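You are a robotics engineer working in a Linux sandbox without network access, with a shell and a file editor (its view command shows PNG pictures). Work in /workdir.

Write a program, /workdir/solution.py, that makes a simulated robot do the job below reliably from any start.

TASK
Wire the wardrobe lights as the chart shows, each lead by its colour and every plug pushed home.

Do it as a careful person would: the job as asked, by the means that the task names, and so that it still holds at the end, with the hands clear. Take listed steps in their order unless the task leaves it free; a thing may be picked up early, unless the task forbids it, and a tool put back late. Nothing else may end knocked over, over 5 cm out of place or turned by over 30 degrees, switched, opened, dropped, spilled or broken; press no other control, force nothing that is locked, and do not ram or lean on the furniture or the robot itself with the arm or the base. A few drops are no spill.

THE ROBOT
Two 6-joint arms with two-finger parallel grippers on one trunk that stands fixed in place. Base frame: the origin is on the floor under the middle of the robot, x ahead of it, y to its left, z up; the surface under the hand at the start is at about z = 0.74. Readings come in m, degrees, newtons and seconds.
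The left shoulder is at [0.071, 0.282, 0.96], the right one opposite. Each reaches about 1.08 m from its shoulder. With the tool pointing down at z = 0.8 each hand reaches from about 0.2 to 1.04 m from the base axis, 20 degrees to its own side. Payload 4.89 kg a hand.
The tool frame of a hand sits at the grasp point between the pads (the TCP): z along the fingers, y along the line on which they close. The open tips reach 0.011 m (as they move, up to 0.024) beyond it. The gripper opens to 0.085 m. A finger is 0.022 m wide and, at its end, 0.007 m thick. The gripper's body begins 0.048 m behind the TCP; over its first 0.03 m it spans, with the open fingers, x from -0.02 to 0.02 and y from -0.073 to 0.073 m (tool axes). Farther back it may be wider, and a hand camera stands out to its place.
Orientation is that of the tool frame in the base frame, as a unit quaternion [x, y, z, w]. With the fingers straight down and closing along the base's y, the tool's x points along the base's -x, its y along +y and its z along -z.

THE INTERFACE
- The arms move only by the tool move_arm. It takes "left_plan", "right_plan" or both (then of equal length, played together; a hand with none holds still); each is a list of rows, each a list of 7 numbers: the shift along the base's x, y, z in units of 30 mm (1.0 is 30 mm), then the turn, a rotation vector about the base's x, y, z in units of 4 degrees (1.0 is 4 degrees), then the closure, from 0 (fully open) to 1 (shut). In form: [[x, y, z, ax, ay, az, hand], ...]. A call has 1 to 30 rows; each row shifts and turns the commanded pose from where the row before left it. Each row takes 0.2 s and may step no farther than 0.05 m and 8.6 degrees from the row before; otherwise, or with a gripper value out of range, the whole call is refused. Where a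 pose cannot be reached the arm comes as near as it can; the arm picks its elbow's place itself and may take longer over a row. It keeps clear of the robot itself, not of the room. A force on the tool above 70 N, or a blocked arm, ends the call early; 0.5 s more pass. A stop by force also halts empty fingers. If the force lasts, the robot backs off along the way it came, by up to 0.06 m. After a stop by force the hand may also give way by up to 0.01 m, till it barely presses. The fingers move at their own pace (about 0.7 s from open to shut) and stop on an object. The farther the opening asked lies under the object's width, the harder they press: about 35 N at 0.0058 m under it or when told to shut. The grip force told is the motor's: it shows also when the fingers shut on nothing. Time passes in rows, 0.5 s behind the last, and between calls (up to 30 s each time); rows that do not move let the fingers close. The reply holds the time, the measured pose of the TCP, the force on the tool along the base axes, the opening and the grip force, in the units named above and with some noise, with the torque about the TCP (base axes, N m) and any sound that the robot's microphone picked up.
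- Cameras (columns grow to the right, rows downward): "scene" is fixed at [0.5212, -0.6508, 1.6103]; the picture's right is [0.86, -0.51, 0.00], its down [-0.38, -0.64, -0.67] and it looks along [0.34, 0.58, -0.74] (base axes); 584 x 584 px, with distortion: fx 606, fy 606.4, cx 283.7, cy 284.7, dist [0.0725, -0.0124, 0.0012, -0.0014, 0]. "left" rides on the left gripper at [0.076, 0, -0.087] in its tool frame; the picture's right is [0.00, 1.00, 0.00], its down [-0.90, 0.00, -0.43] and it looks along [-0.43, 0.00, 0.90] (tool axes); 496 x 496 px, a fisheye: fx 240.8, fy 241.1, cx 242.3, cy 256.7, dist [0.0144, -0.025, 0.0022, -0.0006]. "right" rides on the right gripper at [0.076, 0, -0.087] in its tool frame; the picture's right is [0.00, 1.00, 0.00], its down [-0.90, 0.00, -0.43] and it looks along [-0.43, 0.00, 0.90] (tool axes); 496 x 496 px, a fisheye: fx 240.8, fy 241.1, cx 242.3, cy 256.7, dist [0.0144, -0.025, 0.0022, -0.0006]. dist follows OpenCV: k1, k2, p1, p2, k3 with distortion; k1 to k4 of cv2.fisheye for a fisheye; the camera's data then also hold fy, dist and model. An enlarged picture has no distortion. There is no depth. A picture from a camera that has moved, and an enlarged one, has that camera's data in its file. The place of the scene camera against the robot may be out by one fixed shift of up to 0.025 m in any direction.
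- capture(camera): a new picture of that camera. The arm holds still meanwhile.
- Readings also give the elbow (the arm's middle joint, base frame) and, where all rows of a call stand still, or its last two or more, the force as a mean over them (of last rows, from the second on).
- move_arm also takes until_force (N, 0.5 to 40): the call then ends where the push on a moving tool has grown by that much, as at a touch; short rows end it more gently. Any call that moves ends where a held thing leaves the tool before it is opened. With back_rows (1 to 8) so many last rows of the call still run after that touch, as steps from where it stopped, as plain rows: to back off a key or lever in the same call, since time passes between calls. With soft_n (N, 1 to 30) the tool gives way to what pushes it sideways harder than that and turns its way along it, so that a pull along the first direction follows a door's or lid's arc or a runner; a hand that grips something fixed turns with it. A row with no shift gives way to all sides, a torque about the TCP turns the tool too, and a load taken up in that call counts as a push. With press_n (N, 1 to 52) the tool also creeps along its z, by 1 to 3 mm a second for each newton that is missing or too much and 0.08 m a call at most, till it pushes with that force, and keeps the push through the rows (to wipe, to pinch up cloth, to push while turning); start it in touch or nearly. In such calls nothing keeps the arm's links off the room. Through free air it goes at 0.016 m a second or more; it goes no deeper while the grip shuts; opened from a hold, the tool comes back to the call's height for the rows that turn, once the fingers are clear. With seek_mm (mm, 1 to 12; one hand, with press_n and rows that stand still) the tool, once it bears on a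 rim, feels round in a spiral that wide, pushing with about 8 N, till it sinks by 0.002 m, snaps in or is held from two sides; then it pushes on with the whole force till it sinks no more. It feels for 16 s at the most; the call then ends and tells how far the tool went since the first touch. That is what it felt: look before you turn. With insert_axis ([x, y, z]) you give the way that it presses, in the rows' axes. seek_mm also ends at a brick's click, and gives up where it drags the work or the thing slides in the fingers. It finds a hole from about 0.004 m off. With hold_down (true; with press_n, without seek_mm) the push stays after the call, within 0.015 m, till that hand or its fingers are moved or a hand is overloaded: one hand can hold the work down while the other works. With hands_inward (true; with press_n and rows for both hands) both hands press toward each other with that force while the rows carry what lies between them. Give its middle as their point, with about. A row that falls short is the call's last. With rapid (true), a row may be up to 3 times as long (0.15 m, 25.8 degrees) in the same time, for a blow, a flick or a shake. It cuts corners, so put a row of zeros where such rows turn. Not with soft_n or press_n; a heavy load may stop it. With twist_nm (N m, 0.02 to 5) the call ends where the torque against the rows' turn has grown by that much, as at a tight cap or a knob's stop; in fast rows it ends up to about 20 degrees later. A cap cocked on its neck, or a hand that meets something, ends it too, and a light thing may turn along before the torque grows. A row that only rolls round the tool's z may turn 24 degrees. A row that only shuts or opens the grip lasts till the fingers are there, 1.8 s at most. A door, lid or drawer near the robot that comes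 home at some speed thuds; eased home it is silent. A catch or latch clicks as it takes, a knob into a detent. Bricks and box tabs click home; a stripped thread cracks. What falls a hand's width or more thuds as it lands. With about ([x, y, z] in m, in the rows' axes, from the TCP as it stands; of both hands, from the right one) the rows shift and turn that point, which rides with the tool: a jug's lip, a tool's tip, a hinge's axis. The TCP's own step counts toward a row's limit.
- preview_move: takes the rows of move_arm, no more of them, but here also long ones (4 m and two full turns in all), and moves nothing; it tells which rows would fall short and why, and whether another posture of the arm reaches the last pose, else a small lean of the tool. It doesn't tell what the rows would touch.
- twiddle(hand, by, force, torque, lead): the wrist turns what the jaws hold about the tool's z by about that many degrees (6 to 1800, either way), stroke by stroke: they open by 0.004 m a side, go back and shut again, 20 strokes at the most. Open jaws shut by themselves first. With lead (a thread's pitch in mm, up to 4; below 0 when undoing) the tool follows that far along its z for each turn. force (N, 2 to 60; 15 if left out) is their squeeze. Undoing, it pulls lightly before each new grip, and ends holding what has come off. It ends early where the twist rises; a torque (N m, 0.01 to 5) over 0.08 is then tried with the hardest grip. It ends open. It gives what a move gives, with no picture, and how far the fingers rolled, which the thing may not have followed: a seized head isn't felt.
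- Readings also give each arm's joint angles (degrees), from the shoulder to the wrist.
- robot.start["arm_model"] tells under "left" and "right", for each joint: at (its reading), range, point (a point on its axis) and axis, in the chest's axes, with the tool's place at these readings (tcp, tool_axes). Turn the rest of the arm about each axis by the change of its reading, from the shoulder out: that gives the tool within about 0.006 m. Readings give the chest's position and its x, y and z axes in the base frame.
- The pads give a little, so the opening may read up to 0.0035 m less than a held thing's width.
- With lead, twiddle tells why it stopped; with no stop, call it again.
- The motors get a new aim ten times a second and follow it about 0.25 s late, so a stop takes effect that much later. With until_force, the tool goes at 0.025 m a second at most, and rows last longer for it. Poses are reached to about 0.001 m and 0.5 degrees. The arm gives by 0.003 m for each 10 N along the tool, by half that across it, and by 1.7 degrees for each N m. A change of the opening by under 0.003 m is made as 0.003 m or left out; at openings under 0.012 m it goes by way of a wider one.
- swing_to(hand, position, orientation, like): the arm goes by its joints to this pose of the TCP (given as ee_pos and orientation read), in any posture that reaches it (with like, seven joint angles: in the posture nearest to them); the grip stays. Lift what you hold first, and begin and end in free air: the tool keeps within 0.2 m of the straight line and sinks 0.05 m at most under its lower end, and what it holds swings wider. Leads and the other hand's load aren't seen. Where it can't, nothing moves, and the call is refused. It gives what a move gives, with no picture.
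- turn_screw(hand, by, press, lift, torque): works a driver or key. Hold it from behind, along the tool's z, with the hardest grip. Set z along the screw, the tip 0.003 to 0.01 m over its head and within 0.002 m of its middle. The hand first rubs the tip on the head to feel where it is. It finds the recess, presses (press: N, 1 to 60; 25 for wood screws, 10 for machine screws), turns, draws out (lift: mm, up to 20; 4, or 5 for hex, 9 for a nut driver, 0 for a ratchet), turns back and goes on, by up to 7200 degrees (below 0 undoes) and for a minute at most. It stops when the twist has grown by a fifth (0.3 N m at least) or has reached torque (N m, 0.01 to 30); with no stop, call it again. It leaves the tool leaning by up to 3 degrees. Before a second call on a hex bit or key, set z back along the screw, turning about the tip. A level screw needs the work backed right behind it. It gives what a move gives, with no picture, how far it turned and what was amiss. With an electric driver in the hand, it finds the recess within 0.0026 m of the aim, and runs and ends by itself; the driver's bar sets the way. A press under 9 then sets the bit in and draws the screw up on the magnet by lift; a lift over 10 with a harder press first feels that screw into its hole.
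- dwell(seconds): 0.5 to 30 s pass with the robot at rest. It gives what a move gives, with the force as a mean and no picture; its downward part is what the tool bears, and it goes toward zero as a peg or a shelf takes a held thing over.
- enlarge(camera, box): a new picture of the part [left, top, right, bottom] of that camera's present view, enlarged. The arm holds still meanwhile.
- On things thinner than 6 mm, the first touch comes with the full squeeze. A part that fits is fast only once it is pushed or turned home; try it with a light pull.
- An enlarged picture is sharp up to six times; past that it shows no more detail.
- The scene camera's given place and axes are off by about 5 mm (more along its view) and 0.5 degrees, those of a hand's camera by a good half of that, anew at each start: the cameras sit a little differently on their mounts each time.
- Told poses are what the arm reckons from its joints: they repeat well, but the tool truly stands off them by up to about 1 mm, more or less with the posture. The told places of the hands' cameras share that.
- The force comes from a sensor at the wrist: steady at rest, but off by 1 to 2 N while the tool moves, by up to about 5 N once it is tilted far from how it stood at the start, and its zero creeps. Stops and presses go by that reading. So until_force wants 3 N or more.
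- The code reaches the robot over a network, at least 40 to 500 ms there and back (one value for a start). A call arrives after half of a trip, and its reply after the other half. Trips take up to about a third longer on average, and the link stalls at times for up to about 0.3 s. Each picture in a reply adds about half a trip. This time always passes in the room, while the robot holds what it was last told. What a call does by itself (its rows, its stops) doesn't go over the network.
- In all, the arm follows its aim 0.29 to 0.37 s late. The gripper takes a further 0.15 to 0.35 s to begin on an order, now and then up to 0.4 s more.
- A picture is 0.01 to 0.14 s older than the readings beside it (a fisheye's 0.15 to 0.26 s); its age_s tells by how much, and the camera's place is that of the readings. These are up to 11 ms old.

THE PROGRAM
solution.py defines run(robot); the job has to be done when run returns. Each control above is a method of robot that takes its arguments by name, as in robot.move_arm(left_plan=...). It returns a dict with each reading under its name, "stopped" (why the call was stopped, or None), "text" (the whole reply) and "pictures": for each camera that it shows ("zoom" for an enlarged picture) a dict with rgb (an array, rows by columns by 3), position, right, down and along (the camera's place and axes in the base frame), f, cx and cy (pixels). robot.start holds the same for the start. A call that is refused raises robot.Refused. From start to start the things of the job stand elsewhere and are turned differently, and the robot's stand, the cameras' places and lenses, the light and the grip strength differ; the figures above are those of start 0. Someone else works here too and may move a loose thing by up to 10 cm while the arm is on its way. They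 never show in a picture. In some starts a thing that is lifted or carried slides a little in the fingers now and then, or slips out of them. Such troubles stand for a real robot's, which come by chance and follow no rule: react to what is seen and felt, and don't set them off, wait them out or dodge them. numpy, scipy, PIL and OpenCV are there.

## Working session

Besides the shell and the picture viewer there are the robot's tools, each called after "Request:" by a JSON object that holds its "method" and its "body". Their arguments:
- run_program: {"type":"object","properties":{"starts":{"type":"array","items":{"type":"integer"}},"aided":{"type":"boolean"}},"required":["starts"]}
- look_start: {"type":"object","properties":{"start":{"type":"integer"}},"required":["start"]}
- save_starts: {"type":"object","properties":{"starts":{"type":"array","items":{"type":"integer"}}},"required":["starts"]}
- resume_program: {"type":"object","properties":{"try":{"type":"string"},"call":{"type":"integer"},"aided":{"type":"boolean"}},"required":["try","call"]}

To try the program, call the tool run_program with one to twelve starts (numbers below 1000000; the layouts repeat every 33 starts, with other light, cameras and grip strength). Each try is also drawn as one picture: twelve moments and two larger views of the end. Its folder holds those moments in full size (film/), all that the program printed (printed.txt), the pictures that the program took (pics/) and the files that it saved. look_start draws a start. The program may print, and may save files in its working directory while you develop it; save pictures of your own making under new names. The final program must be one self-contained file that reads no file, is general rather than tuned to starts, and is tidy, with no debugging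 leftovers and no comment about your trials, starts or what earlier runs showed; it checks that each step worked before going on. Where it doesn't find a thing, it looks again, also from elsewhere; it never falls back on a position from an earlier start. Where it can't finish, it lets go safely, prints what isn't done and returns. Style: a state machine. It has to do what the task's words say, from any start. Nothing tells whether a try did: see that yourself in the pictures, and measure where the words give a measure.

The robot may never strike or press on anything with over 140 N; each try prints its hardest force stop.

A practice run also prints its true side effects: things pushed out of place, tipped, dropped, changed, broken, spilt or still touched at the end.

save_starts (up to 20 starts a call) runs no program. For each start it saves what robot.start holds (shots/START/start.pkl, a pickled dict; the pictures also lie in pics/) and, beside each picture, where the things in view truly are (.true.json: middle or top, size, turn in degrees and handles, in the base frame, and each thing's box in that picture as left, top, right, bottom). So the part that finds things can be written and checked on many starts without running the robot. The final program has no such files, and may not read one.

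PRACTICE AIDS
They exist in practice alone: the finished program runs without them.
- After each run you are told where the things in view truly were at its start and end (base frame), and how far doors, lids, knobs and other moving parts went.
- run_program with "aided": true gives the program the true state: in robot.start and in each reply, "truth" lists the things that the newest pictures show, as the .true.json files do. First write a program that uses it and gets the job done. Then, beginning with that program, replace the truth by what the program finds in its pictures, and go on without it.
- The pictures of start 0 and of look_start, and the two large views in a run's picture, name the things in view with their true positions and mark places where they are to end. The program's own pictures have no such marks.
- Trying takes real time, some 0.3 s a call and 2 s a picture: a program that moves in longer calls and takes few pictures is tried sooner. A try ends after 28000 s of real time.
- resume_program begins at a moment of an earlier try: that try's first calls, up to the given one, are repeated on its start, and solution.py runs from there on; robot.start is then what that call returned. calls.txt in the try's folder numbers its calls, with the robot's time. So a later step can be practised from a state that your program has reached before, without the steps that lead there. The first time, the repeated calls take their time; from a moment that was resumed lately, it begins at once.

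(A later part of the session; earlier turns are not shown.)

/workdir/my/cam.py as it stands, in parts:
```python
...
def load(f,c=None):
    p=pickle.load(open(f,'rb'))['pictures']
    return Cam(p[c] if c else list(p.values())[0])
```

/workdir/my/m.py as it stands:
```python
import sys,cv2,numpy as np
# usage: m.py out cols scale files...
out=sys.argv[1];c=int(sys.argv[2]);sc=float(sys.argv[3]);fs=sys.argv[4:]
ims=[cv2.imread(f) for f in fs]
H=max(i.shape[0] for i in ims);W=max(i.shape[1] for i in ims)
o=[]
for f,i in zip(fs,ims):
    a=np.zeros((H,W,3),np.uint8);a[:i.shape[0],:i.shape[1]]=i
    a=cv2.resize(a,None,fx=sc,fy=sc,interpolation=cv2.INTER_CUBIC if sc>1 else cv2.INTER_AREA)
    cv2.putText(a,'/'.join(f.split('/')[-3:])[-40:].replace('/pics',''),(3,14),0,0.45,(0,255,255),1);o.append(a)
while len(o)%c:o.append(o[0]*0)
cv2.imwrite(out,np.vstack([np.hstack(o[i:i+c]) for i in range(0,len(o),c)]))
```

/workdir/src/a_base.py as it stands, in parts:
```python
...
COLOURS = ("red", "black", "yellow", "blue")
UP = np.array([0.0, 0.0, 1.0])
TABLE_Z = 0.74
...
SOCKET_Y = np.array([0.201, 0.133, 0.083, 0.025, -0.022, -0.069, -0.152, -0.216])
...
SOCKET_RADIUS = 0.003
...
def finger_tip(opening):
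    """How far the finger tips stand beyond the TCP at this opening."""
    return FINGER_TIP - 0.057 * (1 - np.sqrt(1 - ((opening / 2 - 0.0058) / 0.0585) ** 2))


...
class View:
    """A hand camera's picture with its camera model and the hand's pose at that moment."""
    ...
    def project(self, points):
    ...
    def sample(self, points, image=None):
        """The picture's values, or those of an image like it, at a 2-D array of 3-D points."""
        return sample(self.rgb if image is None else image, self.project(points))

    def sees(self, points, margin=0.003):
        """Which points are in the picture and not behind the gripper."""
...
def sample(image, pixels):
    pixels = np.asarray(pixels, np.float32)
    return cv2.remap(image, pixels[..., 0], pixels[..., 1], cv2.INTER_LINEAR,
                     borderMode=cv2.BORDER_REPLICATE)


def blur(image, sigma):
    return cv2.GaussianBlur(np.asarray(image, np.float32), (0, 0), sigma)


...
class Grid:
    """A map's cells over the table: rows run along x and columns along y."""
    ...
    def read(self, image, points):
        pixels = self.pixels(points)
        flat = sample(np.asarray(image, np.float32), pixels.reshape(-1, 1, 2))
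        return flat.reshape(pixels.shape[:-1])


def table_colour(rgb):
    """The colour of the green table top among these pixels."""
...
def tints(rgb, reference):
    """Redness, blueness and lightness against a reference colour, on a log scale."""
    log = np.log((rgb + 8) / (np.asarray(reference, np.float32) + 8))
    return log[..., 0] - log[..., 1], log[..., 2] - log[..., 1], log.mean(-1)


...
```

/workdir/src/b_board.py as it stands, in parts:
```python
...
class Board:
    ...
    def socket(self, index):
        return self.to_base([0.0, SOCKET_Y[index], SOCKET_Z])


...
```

Request:
{"method": "run_program", "body": {"starts": [1,6,8,13,14,16,20,24]}}

```text
start 1: the program ran to its end; ended at 34 s after 22 calls; force stops 0; side effects: none; picture: runs/007_start1/film.png
truly, at the start (base frame, m): red lead middle [0.823, 0.366, 0.743]; red plug middle [0.92, 0.448, 0.746], turned -80.0 degrees; red plug middle [0.946, 0.306, 0.746], turned -80.0 degrees; black lead middle [0.604, 0.366, 0.743]; black plug middle [0.718, 0.431, 0.746], turned -93.0 degrees; black plug middle [0.71, 0.288, 0.746], turned -93.0 degrees; yellow lead middle [0.579, -0.318, 0.743]; yellow plug middle [0.632, -0.197, 0.746], turned -57.0 degrees; yellow plug middle [0.711, -0.318, 0.746], turned -57.0 degrees; blue lead middle [0.922, -0.415, 0.743]; blue plug middle [0.976, -0.295, 0.746], turned -57.0 degrees; blue plug middle [1.054, -0.416, 0.746], turned -57.0 degrees
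truly, at the end (base frame, m): red lead middle [0.823, 0.366, 0.743]; red plug middle [0.92, 0.448, 0.746], turned -80.0 degrees; red plug middle [0.946, 0.306, 0.746], turned -80.0 degrees; black lead middle [0.604, 0.366, 0.743]; black plug middle [0.718, 0.431, 0.746], turned -93.0 degrees; black plug middle [0.71, 0.288, 0.746], turned -93.0 degrees; yellow lead middle [0.579, -0.318, 0.743]; yellow plug middle [0.632, -0.197, 0.746], turned -57.0 degrees; yellow plug middle [0.711, -0.318, 0.746], turned -57.0 degrees; blue lead middle [0.922, -0.415, 0.743]; blue plug middle [0.976, -0.295, 0.746], turned -57.0 degrees; blue plug middle [1.054, -0.416, 0.746], turned -57.0 degrees
0.46615854 [0.76  0.048 0.74 ] 0.0
[0.6999 0.0985 0.8705] -0.08700424688090957 25.069942869612465
[0.7001 0.2172 0.8696] -0.08700424688090214 25.069942869612465
[ 0.6992 -0.0121  0.8705] 0.024874724653869862 25.070070986288687
[ 0.7005 -0.1324  0.8695] 0.13675355626709518 25.070150531056342

start 6: the program ran to its end; ended at 46 s after 22 calls; force stops 0; side effects: none; picture: runs/007_start6/film.png
truly, at the start (base frame, m): red lead middle [0.909, 0.374, 0.743]; red plug middle [1.036, 0.411, 0.746], turned -107.0 degrees; red plug middle [0.994, 0.273, 0.746], turned -107.0 degrees; black lead middle [0.704, 0.16, 0.743]; black plug middle [0.78, 0.268, 0.746], turned -68.0 degrees; black plug middle [0.834, 0.134, 0.746], turned -68.0 degrees; yellow lead middle [0.642, -0.271, 0.741]; yellow plug middle [0.772, -0.25, 0.746], turned -114.0 degrees; yellow plug middle [0.713, -0.382, 0.746], turned -114.0 degrees; blue lead middle [0.979, -0.373, 0.743]; blue plug middle [1.107, -0.335, 0.746], turned -106.0 degrees; blue plug middle [1.063, -0.472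, 0.746], turned -107.0 degrees
truly, at the end (base frame, m): red lead middle [0.909, 0.374, 0.743]; red plug middle [1.036, 0.411, 0.746], turned -107.0 degrees; red plug middle [0.994, 0.273, 0.746], turned -107.0 degrees; black lead middle [0.704, 0.16, 0.743]; black plug middle [0.78, 0.268, 0.746], turned -68.0 degrees; black plug middle [0.834, 0.134, 0.746], turned -68.0 degrees; yellow lead middle [0.642, -0.271, 0.741]; yellow plug middle [0.772, -0.25, 0.746], turned -114.0 degrees; yellow plug middle [0.713, -0.382, 0.746], turned -114.0 degrees; blue lead middle [0.979, -0.373, 0.743]; blue plug middle [1.107, -0.335, 0.746], turned -106.0 degrees; blue plug middle [1.063, -0.472, 0.746], turned -107.0 degrees
0.40969592 [ 0.856 -0.056  0.74 ] 0.0
[ 0.7959 -0.0063  0.8702] -0.31076188307454444 25.0695409238825
[0.7956 0.1141 0.8695] -1.2434497875801753e-14 24.958143603855266
[ 0.7962 -0.1168  0.8709] 0.27298056613990695 24.821965144802675
[ 0.7959 -0.2357  0.8696] -0.18624093187892043 24.958649076576133

start 8: the program ran to its end; ended at 40 s after 22 calls; force stops 0; side effects: none; picture: runs/007_start8/film.png
truly, at the start (base frame, m): red lead middle [0.932, 0.271, 0.743]; red plug middle [1.043, 0.309, 0.746], turned -96.0 degrees; red plug middle [1.028, 0.165, 0.746], turned -96.0 degrees; black lead middle [0.674, 0.292, 0.743]; black plug middle [0.793, 0.348, 0.746], turned -98.0 degrees; black plug middle [0.773, 0.206, 0.746], turned -98.0 degrees; yellow lead middle [0.717, -0.353, 0.744]; yellow plug middle [0.765, -0.231, 0.746], turned -55.0 degrees; yellow plug middle [0.849, -0.348, 0.747], turned -55.0 degrees; blue lead middle [0.843, -0.384, 0.743]; blue plug middle [0.965, -0.336, 0.746], turned -102.0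 degrees; blue plug middle [0.936, -0.477, 0.746], turned -102.0 degrees
truly, at the end (base frame, m): red lead middle [0.932, 0.271, 0.743]; red plug middle [1.043, 0.309, 0.746], turned -96.0 degrees; red plug middle [1.028, 0.165, 0.746], turned -96.0 degrees; black lead middle [0.674, 0.292, 0.743]; black plug middle [0.793, 0.348, 0.746], turned -98.0 degrees; black plug middle [0.773, 0.206, 0.746], turned -98.0 degrees; yellow lead middle [0.717, -0.353, 0.744]; yellow plug middle [0.765, -0.231, 0.746], turned -55.0 degrees; yellow plug middle [0.849, -0.348, 0.747], turned -55.0 degrees; blue lead middle [0.843, -0.384, 0.743]; blue plug middle [0.965, -0.336, 0.746], turned -102.0 degrees; blue plug middle [0.936, -0.477, 0.746], turned -102.0 degrees
0.41559714 [ 0.808 -0.044  0.74 ] 0.0
[0.7482 0.0069 0.8697] 0.11187157160288663 24.82152540318636
[0.748  0.1254 0.8703] 0.06238600785892423 24.958008247062935
[ 0.7478 -0.1043  0.8701] -0.048821167374483 24.59780574603727
[ 0.7484 -0.2236  0.8704] 0.02518558541625346 25.405488392373275

start 13: the program ran to its end; ended at 37 s after 22 calls; force stops 0; side effects: none; picture: runs/007_start13/film.png
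truly, at the start (base frame, m): red lead middle [0.826, 0.357, 0.743]; red plug middle [0.958, 0.361, 0.746], turned -122.0 degrees; red plug middle [0.883, 0.238, 0.746], turned -122.0 degrees; black lead middle [0.605, 0.276, 0.743]; black plug middle [0.662, 0.386, 0.746], turned -55.0 degrees; black plug middle [0.744, 0.268, 0.746], turned -56.0 degrees; yellow lead middle [0.473, -0.347, 0.739]; yellow plug middle [0.586, -0.279, 0.746], turned -92.0 degrees; yellow plug middle [0.581, -0.423, 0.746], turned -92.0 degrees; blue lead middle [0.803, -0.427, 0.743]; blue plug middle [0.874, -0.316, 0.746], turned -66.0 degrees; blue plug middle [0.933, -0.448, 0.746], turned -66.0 degrees
truly, at the end (base frame, m): red lead middle [0.826, 0.357, 0.743]; red plug middle [0.958, 0.361, 0.746], turned -122.0 degrees; red plug middle [0.883, 0.238, 0.746], turned -122.0 degrees; black lead middle [0.605, 0.276, 0.743]; black plug middle [0.662, 0.386, 0.746], turned -55.0 degrees; black plug middle [0.744, 0.268, 0.746], turned -56.0 degrees; yellow lead middle [0.473, -0.347, 0.739]; yellow plug middle [0.586, -0.279, 0.746], turned -92.0 degrees; yellow plug middle [0.581, -0.423, 0.746], turned -92.0 degrees; blue lead middle [0.803, -0.427, 0.743]; blue plug middle [0.874, -0.316, 0.746], turned -66.0 degrees; blue plug middle [0.933, -0.448, 0.746], turned -66.0 degrees
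0.50836015 [7.08000000e-01 3.88578059e-16 7.40000000e-01] 0.0
[0.648  0.0501 0.8705] -3.552713678800501e-15 25.293706997229283
[0.648  0.1695 0.8695] 0.024514649388775567 24.70967777461372
[ 0.6482 -0.0608  0.8701] 0.13649023931517235 24.821653364540104
[ 0.6486 -0.1794  0.8701] 0.1364902393151617 24.821653364540104

start 14: the program ran to its end; ended at 43 s after 22 calls; force stops 0; side effects: none; picture: runs/007_start14/film.png
truly, at the start (base frame, m): red lead middle [0.8, 0.421, 0.743]; red plug middle [0.902, 0.503, 0.746], turned -84.0 degrees; red plug middle [0.919, 0.36, 0.746], turned -87.0 degrees; black lead middle [0.682, 0.38, 0.743]; black plug middle [0.738, 0.498, 0.746], turned -58.0 degrees; black plug middle [0.814, 0.376, 0.747], turned -59.0 degrees; yellow lead middle [0.639, -0.114, 0.743]; yellow plug middle [0.764, -0.07, 0.746], turned -104.0 degrees; yellow plug middle [0.73, -0.21, 0.746], turned -104.0 degrees; blue lead middle [0.932, -0.219, 0.743]; blue plug middle [1.064, -0.219, 0.746], turned -123.0 degrees; blue plug middle [0.985, -0.339, 0.746], turned -123.0 degrees
truly, at the end (base frame, m): red lead middle [0.8, 0.421, 0.743]; red plug middle [0.902, 0.503, 0.746], turned -84.0 degrees; red plug middle [0.919, 0.36, 0.746], turned -87.0 degrees; black lead middle [0.682, 0.38, 0.743]; black plug middle [0.738, 0.498, 0.746], turned -58.0 degrees; black plug middle [0.814, 0.376, 0.747], turned -59.0 degrees; yellow lead middle [0.639, -0.114, 0.743]; yellow plug middle [0.764, -0.07, 0.746], turned -104.0 degrees; yellow plug middle [0.73, -0.21, 0.746], turned -104.0 degrees; blue lead middle [0.932, -0.219, 0.743]; blue plug middle [1.064, -0.219, 0.746], turned -123.0 degrees; blue plug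 middle [0.985, -0.339, 0.746], turned -123.0 degrees
0.42224854 [0.808 0.096 0.74 ] 0.0
[0.7484 0.1462 0.8701] -0.3605100731030084 25.070163904686503
[0.7481 0.266  0.8698] 0.3853851254844717 25.070548250709397
[0.7483 0.0366 0.8702] -0.18676677063717784 25.182407311788527
[ 0.7484 -0.0834  0.8695] -0.06212972475501044 25.069911895916327

start 16: the program ran to its end; ended at 36 s after 22 calls; force stops 0; side effects: none; picture: runs/007_start16/film.png
truly, at the start (base frame, m): red lead middle [0.859, 0.219, 0.743]; red plug middle [0.888, 0.281, 0.746], turned -51.0 degrees; red plug middle [0.979, 0.169, 0.746], turned -51.0 degrees; black lead middle [0.587, 0.29, 0.741]; black plug middle [0.67, 0.393, 0.746], turned -72.0 degrees; black plug middle [0.714, 0.256, 0.746], turned -72.0 degrees; yellow lead middle [0.663, -0.412, 0.743]; yellow plug middle [0.783, -0.356, 0.746], turned -98.0 degrees; yellow plug middle [0.763, -0.499, 0.746], turned -98.0 degrees; blue lead middle [0.892, -0.388, 0.743]; blue plug middle [1.022, -0.362, 0.746], turned -112.0 degrees; blue plug middle [0.968, -0.496, 0.746], turned -112.0 degrees
truly, at the end (base frame, m): red lead middle [0.859, 0.219, 0.743]; red plug middle [0.888, 0.281, 0.746], turned -51.0 degrees; red plug middle [0.979, 0.169, 0.746], turned -51.0 degrees; black lead middle [0.587, 0.29, 0.741]; black plug middle [0.67, 0.393, 0.746], turned -72.0 degrees; black plug middle [0.714, 0.256, 0.746], turned -72.0 degrees; yellow lead middle [0.663, -0.412, 0.743]; yellow plug middle [0.783, -0.356, 0.746], turned -98.0 degrees; yellow plug middle [0.763, -0.499, 0.746], turned -98.0 degrees; blue lead middle [0.892, -0.388, 0.743]; blue plug middle [1.022, -0.362, 0.746], turned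 -112.0 degrees; blue plug middle [0.968, -0.496, 0.746], turned -112.0 degrees
0.49960867 [ 0.808 -0.052  0.74 ] 0.0
[ 0.7481 -0.0016  0.87  ] -0.2486251278699576 24.958278959453462
[0.748 0.118 0.87 ] 0.22385440067128537 24.95804682467379
[ 0.7482 -0.1125  0.8703] 0.08725308615730754 24.821445510159815
[ 0.7474 -0.2316  0.8701] 0.22385440067128037 24.95804682467379

start 20: the program ran to its end; ended at 39 s after 22 calls; force stops 0; side effects: none; picture: runs/007_start20/film.png
truly, at the start (base frame, m): red lead middle [0.813, 0.479, 0.743]; red plug middle [0.889, 0.557, 0.746], turned -76.0 degrees; red plug middle [0.925, 0.417, 0.746], turned -76.0 degrees; black lead middle [0.66, 0.481, 0.743]; black plug middle [0.775, 0.546, 0.747], turned -94.0 degrees; black plug middle [0.766, 0.402, 0.746], turned -94.0 degrees; yellow lead middle [0.803, -0.32, 0.743]; yellow plug middle [0.844, -0.194, 0.746], turned -52.0 degrees; yellow plug middle [0.933, -0.307, 0.746], turned -53.0 degrees; blue lead middle [0.872, -0.298, 0.744]; blue plug middle [0.932, -0.18, 0.746], turned -61.0 degrees; blue plug middle [1.003, -0.305, 0.746], turned -58.0 degrees
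truly, at the end (base frame, m): red lead middle [0.813, 0.479, 0.743]; red plug middle [0.889, 0.557, 0.746], turned -76.0 degrees; red plug middle [0.925, 0.417, 0.746], turned -76.0 degrees; black lead middle [0.66, 0.481, 0.743]; black plug middle [0.775, 0.546, 0.747], turned -94.0 degrees; black plug middle [0.766, 0.402, 0.746], turned -94.0 degrees; yellow lead middle [0.803, -0.32, 0.743]; yellow plug middle [0.844, -0.194, 0.746], turned -52.0 degrees; yellow plug middle [0.933, -0.307, 0.746], turned -53.0 degrees; blue lead middle [0.872, -0.298, 0.744]; blue plug middle [0.932, -0.18, 0.746], turned -61.0 degrees; blue plug middle [1.003, -0.305, 0.746], turned -58.0 degrees
0.30237824 [0.808 0.104 0.74 ] 0.0
[0.7477 0.1537 0.8703] 0.22366011567761035 25.181803719532876
[0.748  0.2744 0.8693] -0.2237429609392585 24.82145330069557
[0.7479 0.0434 0.8709] 0.024874724653869862 25.070070986288687
[ 0.7483 -0.0761  0.8692] 0.087156628289776 24.95803963334506

start 24: the program ran to its end; ended at 37 s after 22 calls; force stops 0; side effects: none; picture: runs/007_start24/film.png
truly, at the start (base frame, m): red lead middle [0.994, 0.25, 0.747]; red plug middle [1.031, 0.289, 0.746], turned -49.0 degrees; red plug middle [1.112, 0.325, 0.746], turned -3.0 degrees; black lead middle [0.713, 0.362, 0.743]; black plug middle [0.842, 0.388, 0.746], turned -112.0 degrees; black plug middle [0.788, 0.254, 0.746], turned -112.0 degrees; yellow lead middle [0.685, -0.298, 0.743]; yellow plug middle [0.816, -0.311, 0.746], turned -129.0 degrees; yellow plug middle [0.726, -0.423, 0.746], turned -128.0 degrees; blue lead middle [0.959, -0.432, 0.743]; blue plug middle [1.053, -0.341, 0.746], turned -79.0 degrees; blue plug middle [1.081, -0.482, 0.746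], turned -79.0 degrees
truly, at the end (base frame, m): red lead middle [0.994, 0.25, 0.747]; red plug middle [1.031, 0.289, 0.746], turned -49.0 degrees; red plug middle [1.112, 0.325, 0.746], turned -3.0 degrees; black lead middle [0.713, 0.362, 0.743]; black plug middle [0.842, 0.388, 0.746], turned -112.0 degrees; black plug middle [0.788, 0.254, 0.746], turned -112.0 degrees; yellow lead middle [0.685, -0.298, 0.743]; yellow plug middle [0.816, -0.311, 0.746], turned -129.0 degrees; yellow plug middle [0.726, -0.423, 0.746], turned -128.0 degrees; blue lead middle [0.959, -0.432, 0.743]; blue plug middle [1.053, -0.341, 0.746], turned -79.0 degrees; blue plug middle [1.081, -0.482, 0.746], turned -79.0 degrees
0.43683514 [ 0.86  -0.052  0.74 ] 0.0
[ 0.8005 -0.0021  0.8698] -0.3853851254844596 25.070548250709397
[0.7999 0.1175 0.87  ] 0.18624093187894974 24.958649076576133
[ 0.7996 -0.1117  0.8705] -0.24863206630137735 25.070181503738535
[ 0.8001 -0.2321  0.8703] 0.33548972069455646 25.181681838260218
```

```bash
cd /workdir; ls runs; D=$(ls -d runs/* | tail -1); ls $D $D/pics; python3 my/m.py my/v.png 6 0.65 $(ls -d runs/* | tail -2 | while read d; do ls $d/pics/0*.png | grep -v 000_; done)
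```

```text
003_start0
004_start0
005_start0
006_start0
007_start1
007_start13
007_start14
007_start16
007_start20
007_start24
007_start6
007_start8
runs/007_start8:
board.pkl
calls.txt
film
film.png
pics
printed.txt
solution.py
v001_survey.pkl
v002_survey.pkl
v003_chart.pkl
v004_fing.pkl
v005_sock.pkl
v006_sock.pkl
v007_fing.pkl
v008_sock.pkl
v009_sock.pkl

runs/007_start8/pics:
000_left.json
000_left.png
000_right.json
000_right.png
000_scene.json
000_scene.png
002_left.json
002_left.png
005_right.json
005_right.png
010_zoom.json
010_zoom.png
013_zoom.json
013_zoom.png
015_zoom.json
015_zoom.png
017_zoom.json
017_zoom.png
021_zoom.json
021_zoom.png
024_zoom.json
024_zoom.png
026_zoom.json
026_zoom.png
```

View /workdir/my/v.png

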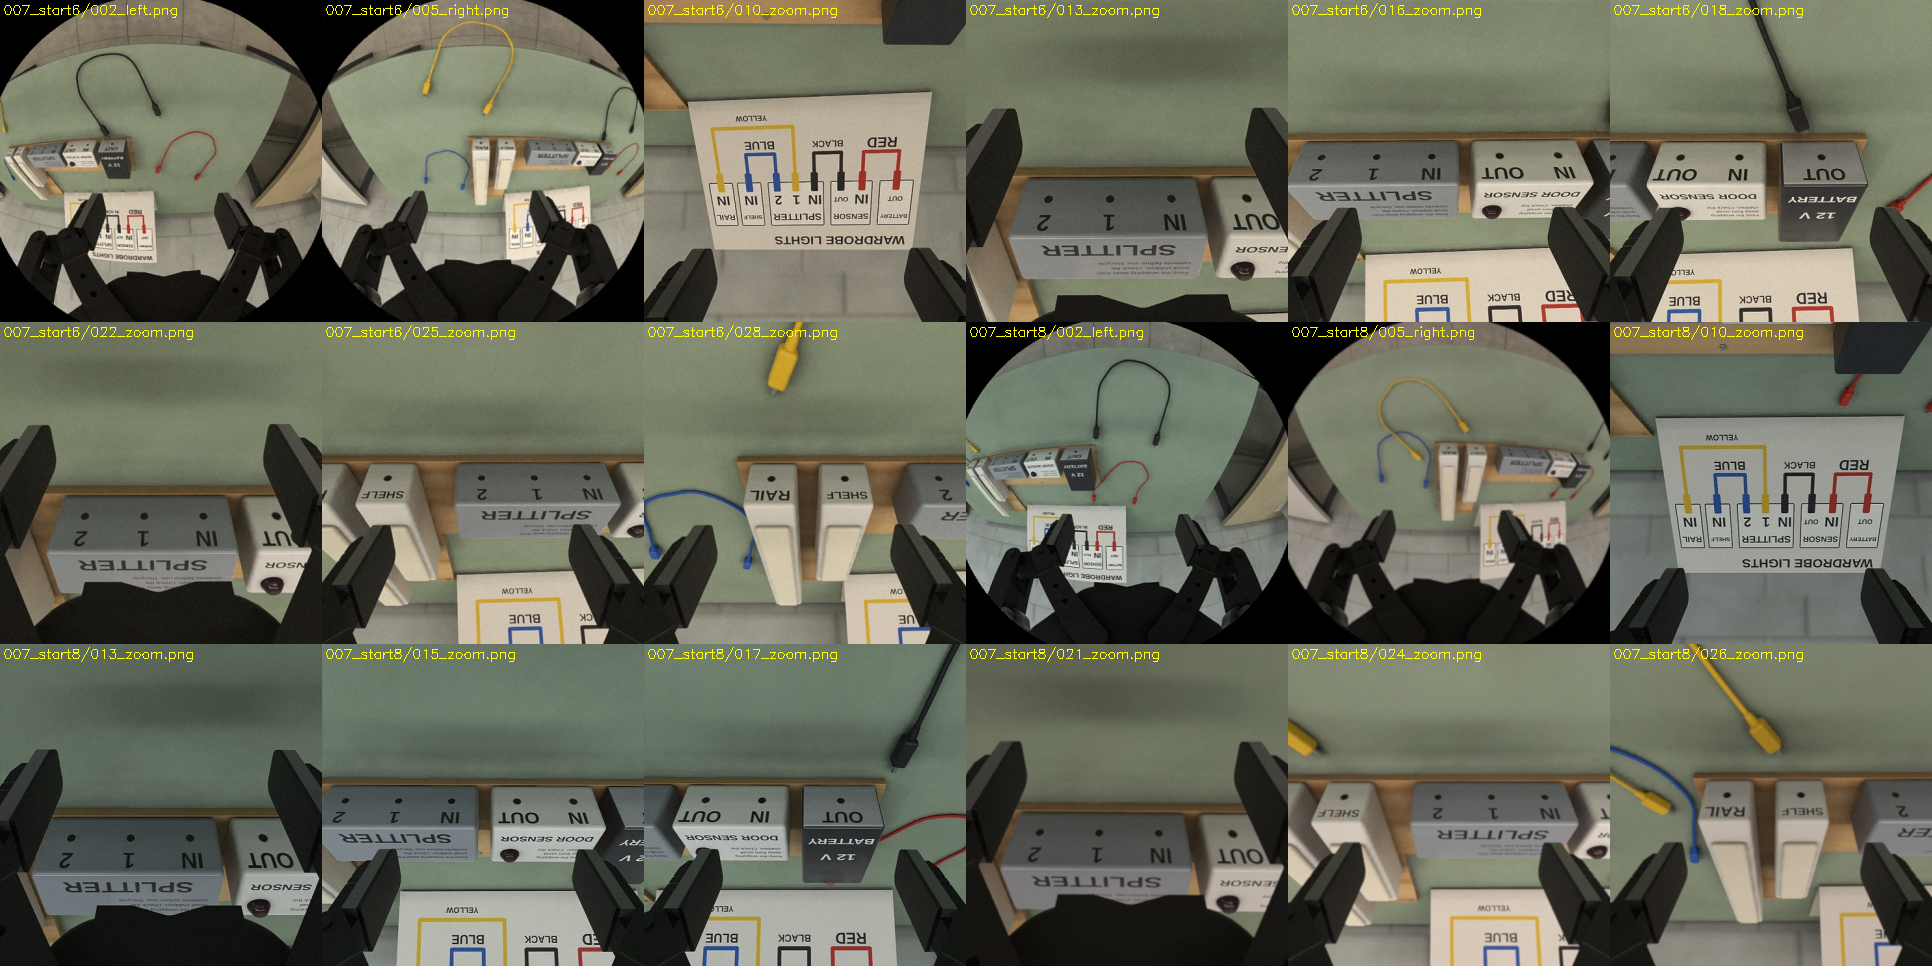

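```bash
cd /workdir; cat > my/dev.py <<'E'
import pickle,glob,time,sys,os,json
import numpy as np
np.set_printoptions(precision=2,suppress=True,linewidth=170)
exec(''.join(open(f).read() for f in sorted(glob.glob('/workdir/src/[a-e]_*.py'))))
def lv(f):
    d=pickle.load(open(f,'rb'));v=View.__new__(View);v.__dict__.update(d);v.rgb=v.rgb.astype(np.float32);return v
def setm(v,m):
    v.eye=v.eye+v.axes@(m-v.mount_error);v.mount_error=m;return v
def bgr(im): return np.ascontiguousarray(np.clip(im,0,255).astype(np.uint8)[...,::-1])
def sheet(ims,c,out='/workdir/my/v.png'):
    H=max(i.shape[0] for i in ims);W=max(i.shape[1] for i in ims);o=[]
    for i in ims:
        a=np.zeros((H,W,3),np.uint8);a[:i.shape[0],:i.shape[1]]=i;o.append(a)
    while len(o)%c:o.append(o[0]*0)
    cv2.imwrite(out,np.vstack([np.hstack(o[i:i+c]) for i in range(0,len(o),c)]))
E
cat > my/t5.py <<'E'
exec(open('my/dev.py').read())
ims=[]
for f in sorted(glob.glob('runs/007_*/v*_fing.pkl'))[:3]:
    v=lv(f);im=bgr(255*(v.rgb/255)**0.6);S=4
    im=cv2.resize(im,None,fx=S,fy=S,interpolation=cv2.INTER_CUBIC);w=v.opening/2;t=finger_tip(v.opening)
    for s in (1,-1):
        for a,b in [((.011,w,t),(.011,w+.007,t)),((.011,w+.007,t),(.011,w+.007,t-.037)),((.011,w,t),(-.011,w,t)),((-.011,w,t),(-.011,w,t-.037)),((.011,w,t),(.011,w,t-.037))]:
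            P=np.array([a,b])*[1,s,1]@v.axes.T+v.tcp;u=((v.project(P)+.5)*S-.5).round().astype(int)
            cv2.line(im,tuple(u[0]),tuple(u[1]),(0,0,255),1)
    ims.append(np.hstack([im[130*S:320*S,:125*S],im[130*S:320*S,-125*S:]])[:, :]);print(v.opening,v.focal,v.centre)
sheet([cv2.resize(i,None,fx=.65,fy=.65,interpolation=cv2.INTER_AREA) for i in ims],3)
E
python3 my/t5.py
```

```text
0.0852 [465.7 465.7] [248.7  83.3]
0.0852 [465.7 465.7] [248.7  83.3]
0.0853 [465.7 465.7] [248.7  83.3]
```

View /workdir/my/v.png

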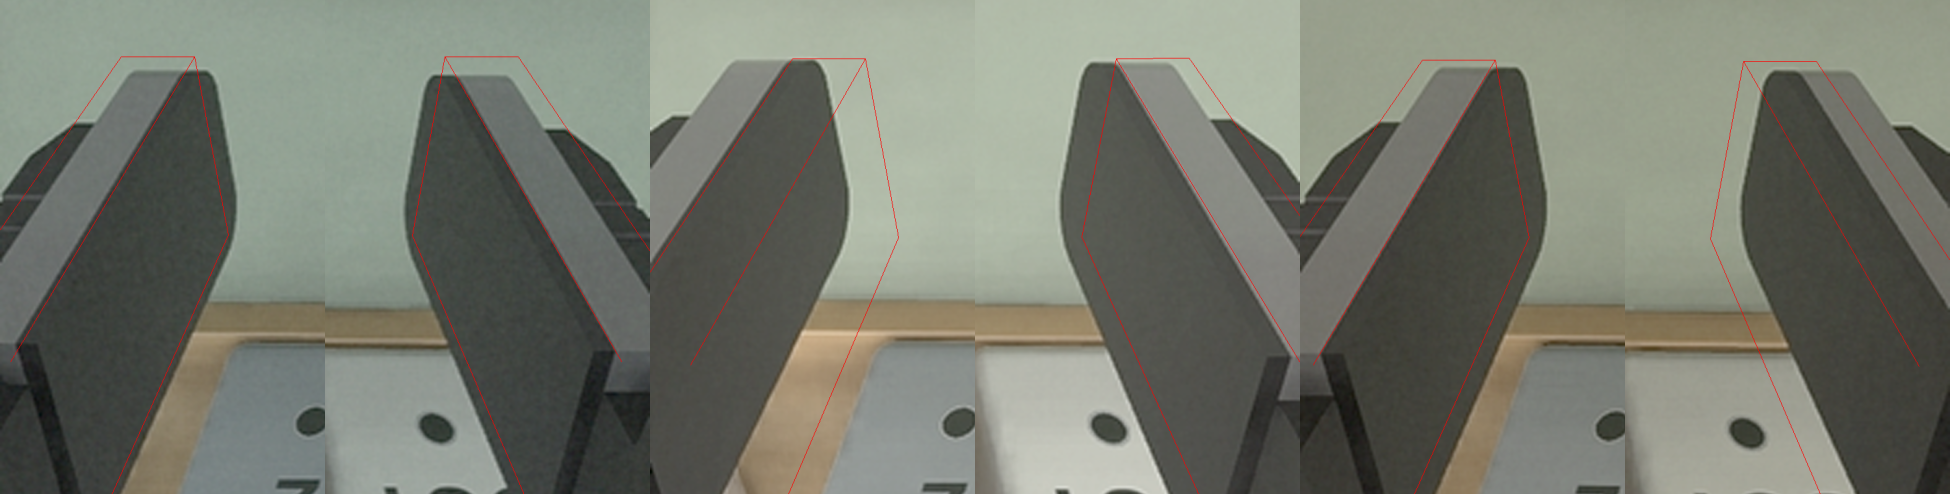

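```bash
cd /workdir; cat >> src/a_base.py <<'E'
def steepest_fall(image, pixels, normals, reach):
    """Along each normal: how far off the image falls most steeply, and by how much it falls there."""
    offsets = np.arange(-reach - 3, reach + 3.1, 0.5)
    profile = sample(image, pixels[:, None] + offsets[:, None] * normals[:, None])
    slope = (profile[:, :-4] - profile[:, 4:])[:, 3:-3]
    best = slope[:, 1:-1].argmax(1) + 1
    rows = np.arange(len(best))
    before, peak, after = (slope[rows, best + k] for k in (-1, 0, 1))
    fine = np.clip(0.5 * (before - after) / np.minimum(before - 2 * peak + after, -1e-9), -0.5, 0.5)
    return offsets[best + 5] + 0.5 * fine, profile[rows, best] - profile[rows, best + 10]


def fit_outline(shots, outline, place, start, spread, reaches, contrast):
    """Fit a rigid thing's pose to its edges in one or more pictures.

    shots are (view, image) pairs, each image high on the thing; outline(view, pose) gives points
    of the thing on its edge, with their outward normals in the picture; place(pose, points) puts
    them in the base frame; spread is how far the pose may lie from start. Returns the pose and
    the share of the outline that was found.
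    """
    start, spread = np.array(start, float), np.array(spread, float)
    change, share = np.zeros(len(start)), 0.0
    for reach in reaches:
        found, count = [], 0
        for view, image in shots:
            points, normals = outline(view, start + change * spread)
            if len(points) < 4:
                continue
            pixels = view.project(place(start + change * spread, points))
            offset, fall = steepest_fall(image, pixels, normals, reach)
            keep, count = fall > contrast, count + len(points)
            found.append((view, points[keep], normals[keep], ((pixels * normals).sum(1) + offset)[keep]))

        def misfit(trial):
            pose = start + trial * spread
            return np.concatenate([(view.project(place(pose, points)) * normals).sum(1) - aim
                                   for view, points, normals, aim in found] + [trial])

        change = least_squares(misfit, change, loss="cauchy", f_scale=max(reach / 4, 1.0)).x
        share = (np.abs(misfit(change)[:-len(start)]) < 2.0).sum() / max(count, 1)
    return start + change * spread, share


def find_mount_error(view, table):
    """How far the camera sits from its told place, from where the open fingers show over the table."""
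    inner, tip = view.opening / 2, finger_tip(view.opening)
    edges = (((0.011, inner + 0.001, tip), (0.011, inner + 0.006, tip)),
             ((-0.006, inner, tip), (0.008, inner, tip)),
             ((-0.011, inner, tip - 0.016), (-0.011, inner, tip - 0.006)))

    def place(shift, points):
        return (points - shift) @ view.axes.T + view.tcp

    def outline(_, shift):
        points, normals = [], []
        for side in (1, -1):
            for ends in np.array(edges) * [1, side, 1]:
                along = np.diff(view.project(place(shift, ends)), axis=0)[0]
                points.append(np.linspace(*ends, 12))
                normals.append(np.tile(side * along[::-1] * [1, -1] / np.linalg.norm(along), (12, 1)))
        return np.concatenate(points), np.concatenate(normals)

    darkness = -blur(view.rgb.mean(2), 0.8) / np.mean(table)
    return fit_outline([(view, darkness)], outline, place, np.zeros(3), [0.004] * 3, (32, 12, 5, 3), 0.06)


E
cat >> src/b_board.py <<'E'
def find_socket(view, board, expected, reach):
    """Where the socket's dark mouth shows on the devices' faces near the expected point, or None."""
    cell = 0.00025
    ticks = np.arange(-reach - 0.005, reach + 0.005, cell)
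    across, height = np.meshgrid(ticks, ticks)
    points = expected + across[..., None] * board.left + height[..., None] * UP
    light = blur(np.log(view.sample(points).mean(2) + 8), 1.5)
    angles = np.radians(np.arange(0, 360, 15))
    rim = np.stack([np.cos(angles), np.sin(angles)], 1)
    centres = np.stack(np.meshgrid(*[np.arange(20, len(ticks) - 20)] * 2), -1).reshape(-1, 1, 2)
    rise = (sample(light, centres + rim * (SOCKET_RADIUS + 0.001) / cell)
            - sample(light, centres + rim * (SOCKET_RADIUS - 0.001) / cell))
    score = np.clip(rise, -0.3, 0.3).mean(1)
    if score.max() < 0.12:
        return None
    column, row = centres[score.argmax(), 0]
    ring = SOCKET_RADIUS * (rim[:, :1] * board.left + rim[:, 1:] * UP)

    def place(offset, ring_points):
        return expected + offset[0] * board.left + offset[1] * UP + ring_points

    def outline(_, offset):
        tangent = view.project(place(offset, np.roll(ring, 1, 0))) - view.project(place(offset, np.roll(ring, -1, 0)))
        normals = tangent[:, ::-1] * [1, -1] / np.linalg.norm(tangent, axis=1, keepdims=True)
        outward = view.project(place(offset, ring)) - view.project(place(offset, 0.0))
        return ring, normals * np.sign((normals * outward).sum(1, keepdims=True))

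    darkness = -np.log(blur(view.rgb.mean(2), 0.7) + 8)
    offset, share = fit_outline([(view, darkness)], outline, place, (ticks[column], ticks[row]),
                                (0.002, 0.002), (3, 2), 0.1)
    return place(offset, 0.0) if share > 0.55 else None


def refine_board(board, views):
    """Fit the board to the sockets that these views show; None unless they show all of them."""
    sightings = []
    for view in views:
        for index in range(len(SOCKET_Y)):
            expected = board.socket(index)
            if view.sees(expected + np.outer([-0.012, 0.012], board.left)).all():
                mouth = find_socket(view, board, expected, 0.010)
                if mouth is not None:
                    sightings.append((view, index, view.project(mouth)))
    if len(sightings) < len(SOCKET_Y):
        return None

    def moved(change):
        return Board(board.origin + change[:3] * 0.001, board.yaw + change[3])

    def misfit(change):
        trial = moved(change)
        return np.concatenate([view.project(trial.socket(index)) - pixel for view, index, pixel in sightings])

    change = least_squares(misfit, np.zeros(4), loss="soft_l1").x
    close = np.linalg.norm(misfit(change).reshape(-1, 2), axis=1) < 6
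    matched = {index for (_, index, _), good in zip(sightings, close) if good}
    return moved(change) if len(matched) >= len(SOCKET_Y) - 1 else None


def read_chart(view):
    """The colours of the chart's plugs, in the order of the sockets, or None.

    A line across the chart's row of plugs meets eight strokes of colour with paper between them.
    """
    middle = view.rgb[120:-120, 120:-120].reshape(-1, 3)
    paper = np.median(middle[middle.mean(1) >= np.percentile(middle.mean(1), 70)], axis=0)
    red, blue, light = tints(blur(view.rgb, 0.8), paper)
    label = np.select([red > 0.55, blue < -0.4, blue - red > 0.55, light < -0.75, light > -0.4],
                      [COLOURS.index(c) for c in ("red", "yellow", "blue", "black")] + [-1], -2)
    votes, size = {}, label.shape[1]
    for slant in range(-15, 16, 3):
        warp = cv2.getRotationMatrix2D((size / 2, size / 2), slant, 1.0)
        turned = cv2.warpAffine(np.float32(label), warp, label.shape[::-1], flags=cv2.INTER_NEAREST,
                                borderValue=-2)
        for line in turned[::2, ::-1].astype(int):
            starts = np.flatnonzero(np.diff(line, prepend=-3))
            strokes = [line[a] for a, b in zip(starts, starts[1:])
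                       if line[a] >= 0 and 5 <= b - a <= 24
                       and -1 in line[max(a - 6, 0):a] and -1 in line[b:b + 6]]
            if sorted(strokes) == sorted(2 * list(range(len(COLOURS)))):
                votes[tuple(strokes)] = votes.get(tuple(strokes), 0) + 1
    if not votes or max(votes.values()) < max(8, 0.7 * sum(votes.values())):
        return None
    return [COLOURS[k] for k in max(votes, key=votes.get)]


E
cat > my/t6.py <<'E'
exec(open('my/dev.py').read())
M=[];Ys=[]
for D in sorted(glob.glob('runs/007_*')):
    V=[lv(f) for f in sorted(glob.glob(D+'/v*.pkl'))];b=Board(*pickle.load(open(D+'/board.pkl','rb')))
    g=Grid((0.6,-0.45),(1.1,0.45),0.005).points(TABLE_Z);ts=[table_colour(v.sample(g)[v.sees(g)]) for v in V[:2]]
    t=time.time();ms=[find_mount_error(V[i],T) for i,T in zip((3,6),ts)]
    M+=[m for m,_ in ms]
    sv=[setm(V[i],ms[i//6][0]) for i in (4,5,7,8)]
    r=refine_board(b,sv)
    print(D,[(m*1000,round(s,2)) for m,s in ms],r.origin*1000,round(r.yaw,2),''.join(c[:3]+' ' for c in read_chart(V[2])),round(time.time()-t,1))
    for v in sv:
        y=np.full((8,2),np.nan)
        for i in range(8):
            if v.sees(r.socket(i)+np.outer([-.012,.012],r.left)).all():
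                m=find_socket(v,r,r.socket(i),0.01)
                if m is not None:y[i]=(m-r.socket(i))[1:]*1000
                else: print('miss',i)
        Ys.append(y)
print(np.mean(M,0)*1000,np.std(M,0)*1000);print(np.nanmean(Ys,0).T,'\n',np.nanstd(Ys,0).T)
E
python3 my/t6.py
```

```text
runs/007_start1 [(array([ 4.05, -0.07, -3.41]), np.float64(0.68)), (array([-0.65,  3.56,  1.37]), np.float64(0.67))] [757.17  52.21 739.83] -0.3 red red bla bla yel blu blu yel  0.5
runs/007_start13 [(array([ 1.08, -2.45, -0.18]), np.float64(0.67)), (array([ 0.02, -0.86,  4.62]), np.float64(0.51))] [708.34   1.71 738.22] 0.14 red red bla bla yel blu blu yel  0.4
runs/007_start14 [(array([-0.54,  2.61,  5.21]), np.float64(0.67)), (array([2.41, 2.42, 4.51]), np.float64(0.68))] [807.41 100.71 739.6 ] 0.17 red red bla bla yel blu blu yel  0.3
runs/007_start16 [(array([1.72, 2.06, 5.68]), np.float64(0.68)), (array([2.81, 1.91, 0.94]), np.float64(0.68))] [807.18 -47.79 739.13] -0.05 red red bla bla yel blu blu yel  0.4
runs/007_start20 [(array([-1.9 , -1.49,  1.24]), np.float64(0.69)), (array([ 6.19,  1.68, -7.9 ]), np.float64(0.67))] [808.02 101.9  738.7 ] -0.16 red red bla bla yel blu blu yel  0.4
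runs/007_start24 [(array([2.19, 1.9 , 0.62]), np.float64(0.67)), (array([ 6.18,  0.19, -4.33]), np.float64(0.68))] [858.27 -48.31 739.21] 0.28 red red bla bla yel blu blu yel  0.4
runs/007_start6 [(array([-1.03, -2.76,  7.38]), np.float64(0.71)), (array([ 2.1 ,  2.69, -0.87]), np.float64(0.67))] [856.42 -48.77 739.64] 0.11 red red bla bla yel blu blu yel  0.4
runs/007_start8 [(array([ 4.02, -2.37, -0.92]), np.float64(0.67)), (array([-0.22,  0.15, -1.72]), np.float64(0.67))] [806.19 -47.38 740.59] -0.19 red red bla bla yel blu blu yel  0.4
[1.78 0.57 0.77] [2.38 2.   3.94]
[[ 1.89 -0.21 -0.11 -0.01  0.03 -0.02  0.14 -0.98]
 [ 0.1   0.14  0.04 -0.09 -0.08 -0.12  0.09  0.17]] 
 [[0.59 0.81 0.58 0.41 0.31 0.4  0.75 0.71]
 [0.24 0.35 0.37 0.57 0.52 0.51 0.34 0.13]]
```

```bash
cd /workdir; cat > my/t7.py <<'E'
exec(open('my/dev.py').read())
ims=[]
for f in sorted(glob.glob('runs/007_*/v*_fing.pkl'))[:6]:
    v=lv(f);m,s=find_mount_error(v,np.array([125,137,114.]));setm(v,m)
    im=bgr(255*(v.rgb/255)**0.6);S=4
    im=cv2.resize(im,None,fx=S,fy=S,interpolation=cv2.INTER_CUBIC);w=v.opening/2;t=finger_tip(v.opening)
    for s in (1,-1):
        for a,b in [((.011,w,t),(.011,w+.007,t)),((.011,w+.007,t),(.011,w+.007,t-.037)),((.011,w,t),(-.011,w,t)),((-.011,w,t),(-.011,w,t-.037)),((.011,w,t),(.011,w,t-.037))]:
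            P=np.array([a,b])*[1,s,1]@v.axes.T+v.tcp;u=((v.project(P)+.5)*S-.5).round().astype(int)
            cv2.line(im,tuple(u[0]),tuple(u[1]),(0,0,255),1)
    ims.append(np.hstack([im[130*S:320*S,:125*S],im[130*S:320*S,-125*S:]])[:, :]);print(m*1000)
sheet([cv2.resize(i,None,fx=.65,fy=.65,interpolation=cv2.INTER_AREA) for i in ims],3)
E
python3 my/t7.py
```

```text
[ 4.05 -0.07 -3.41]
[-0.65  3.56  1.37]
[ 1.08 -2.45 -0.18]
[ 0.02 -0.86  4.62]
[-0.54  2.61  5.21]
[2.41 2.42 4.51]
```

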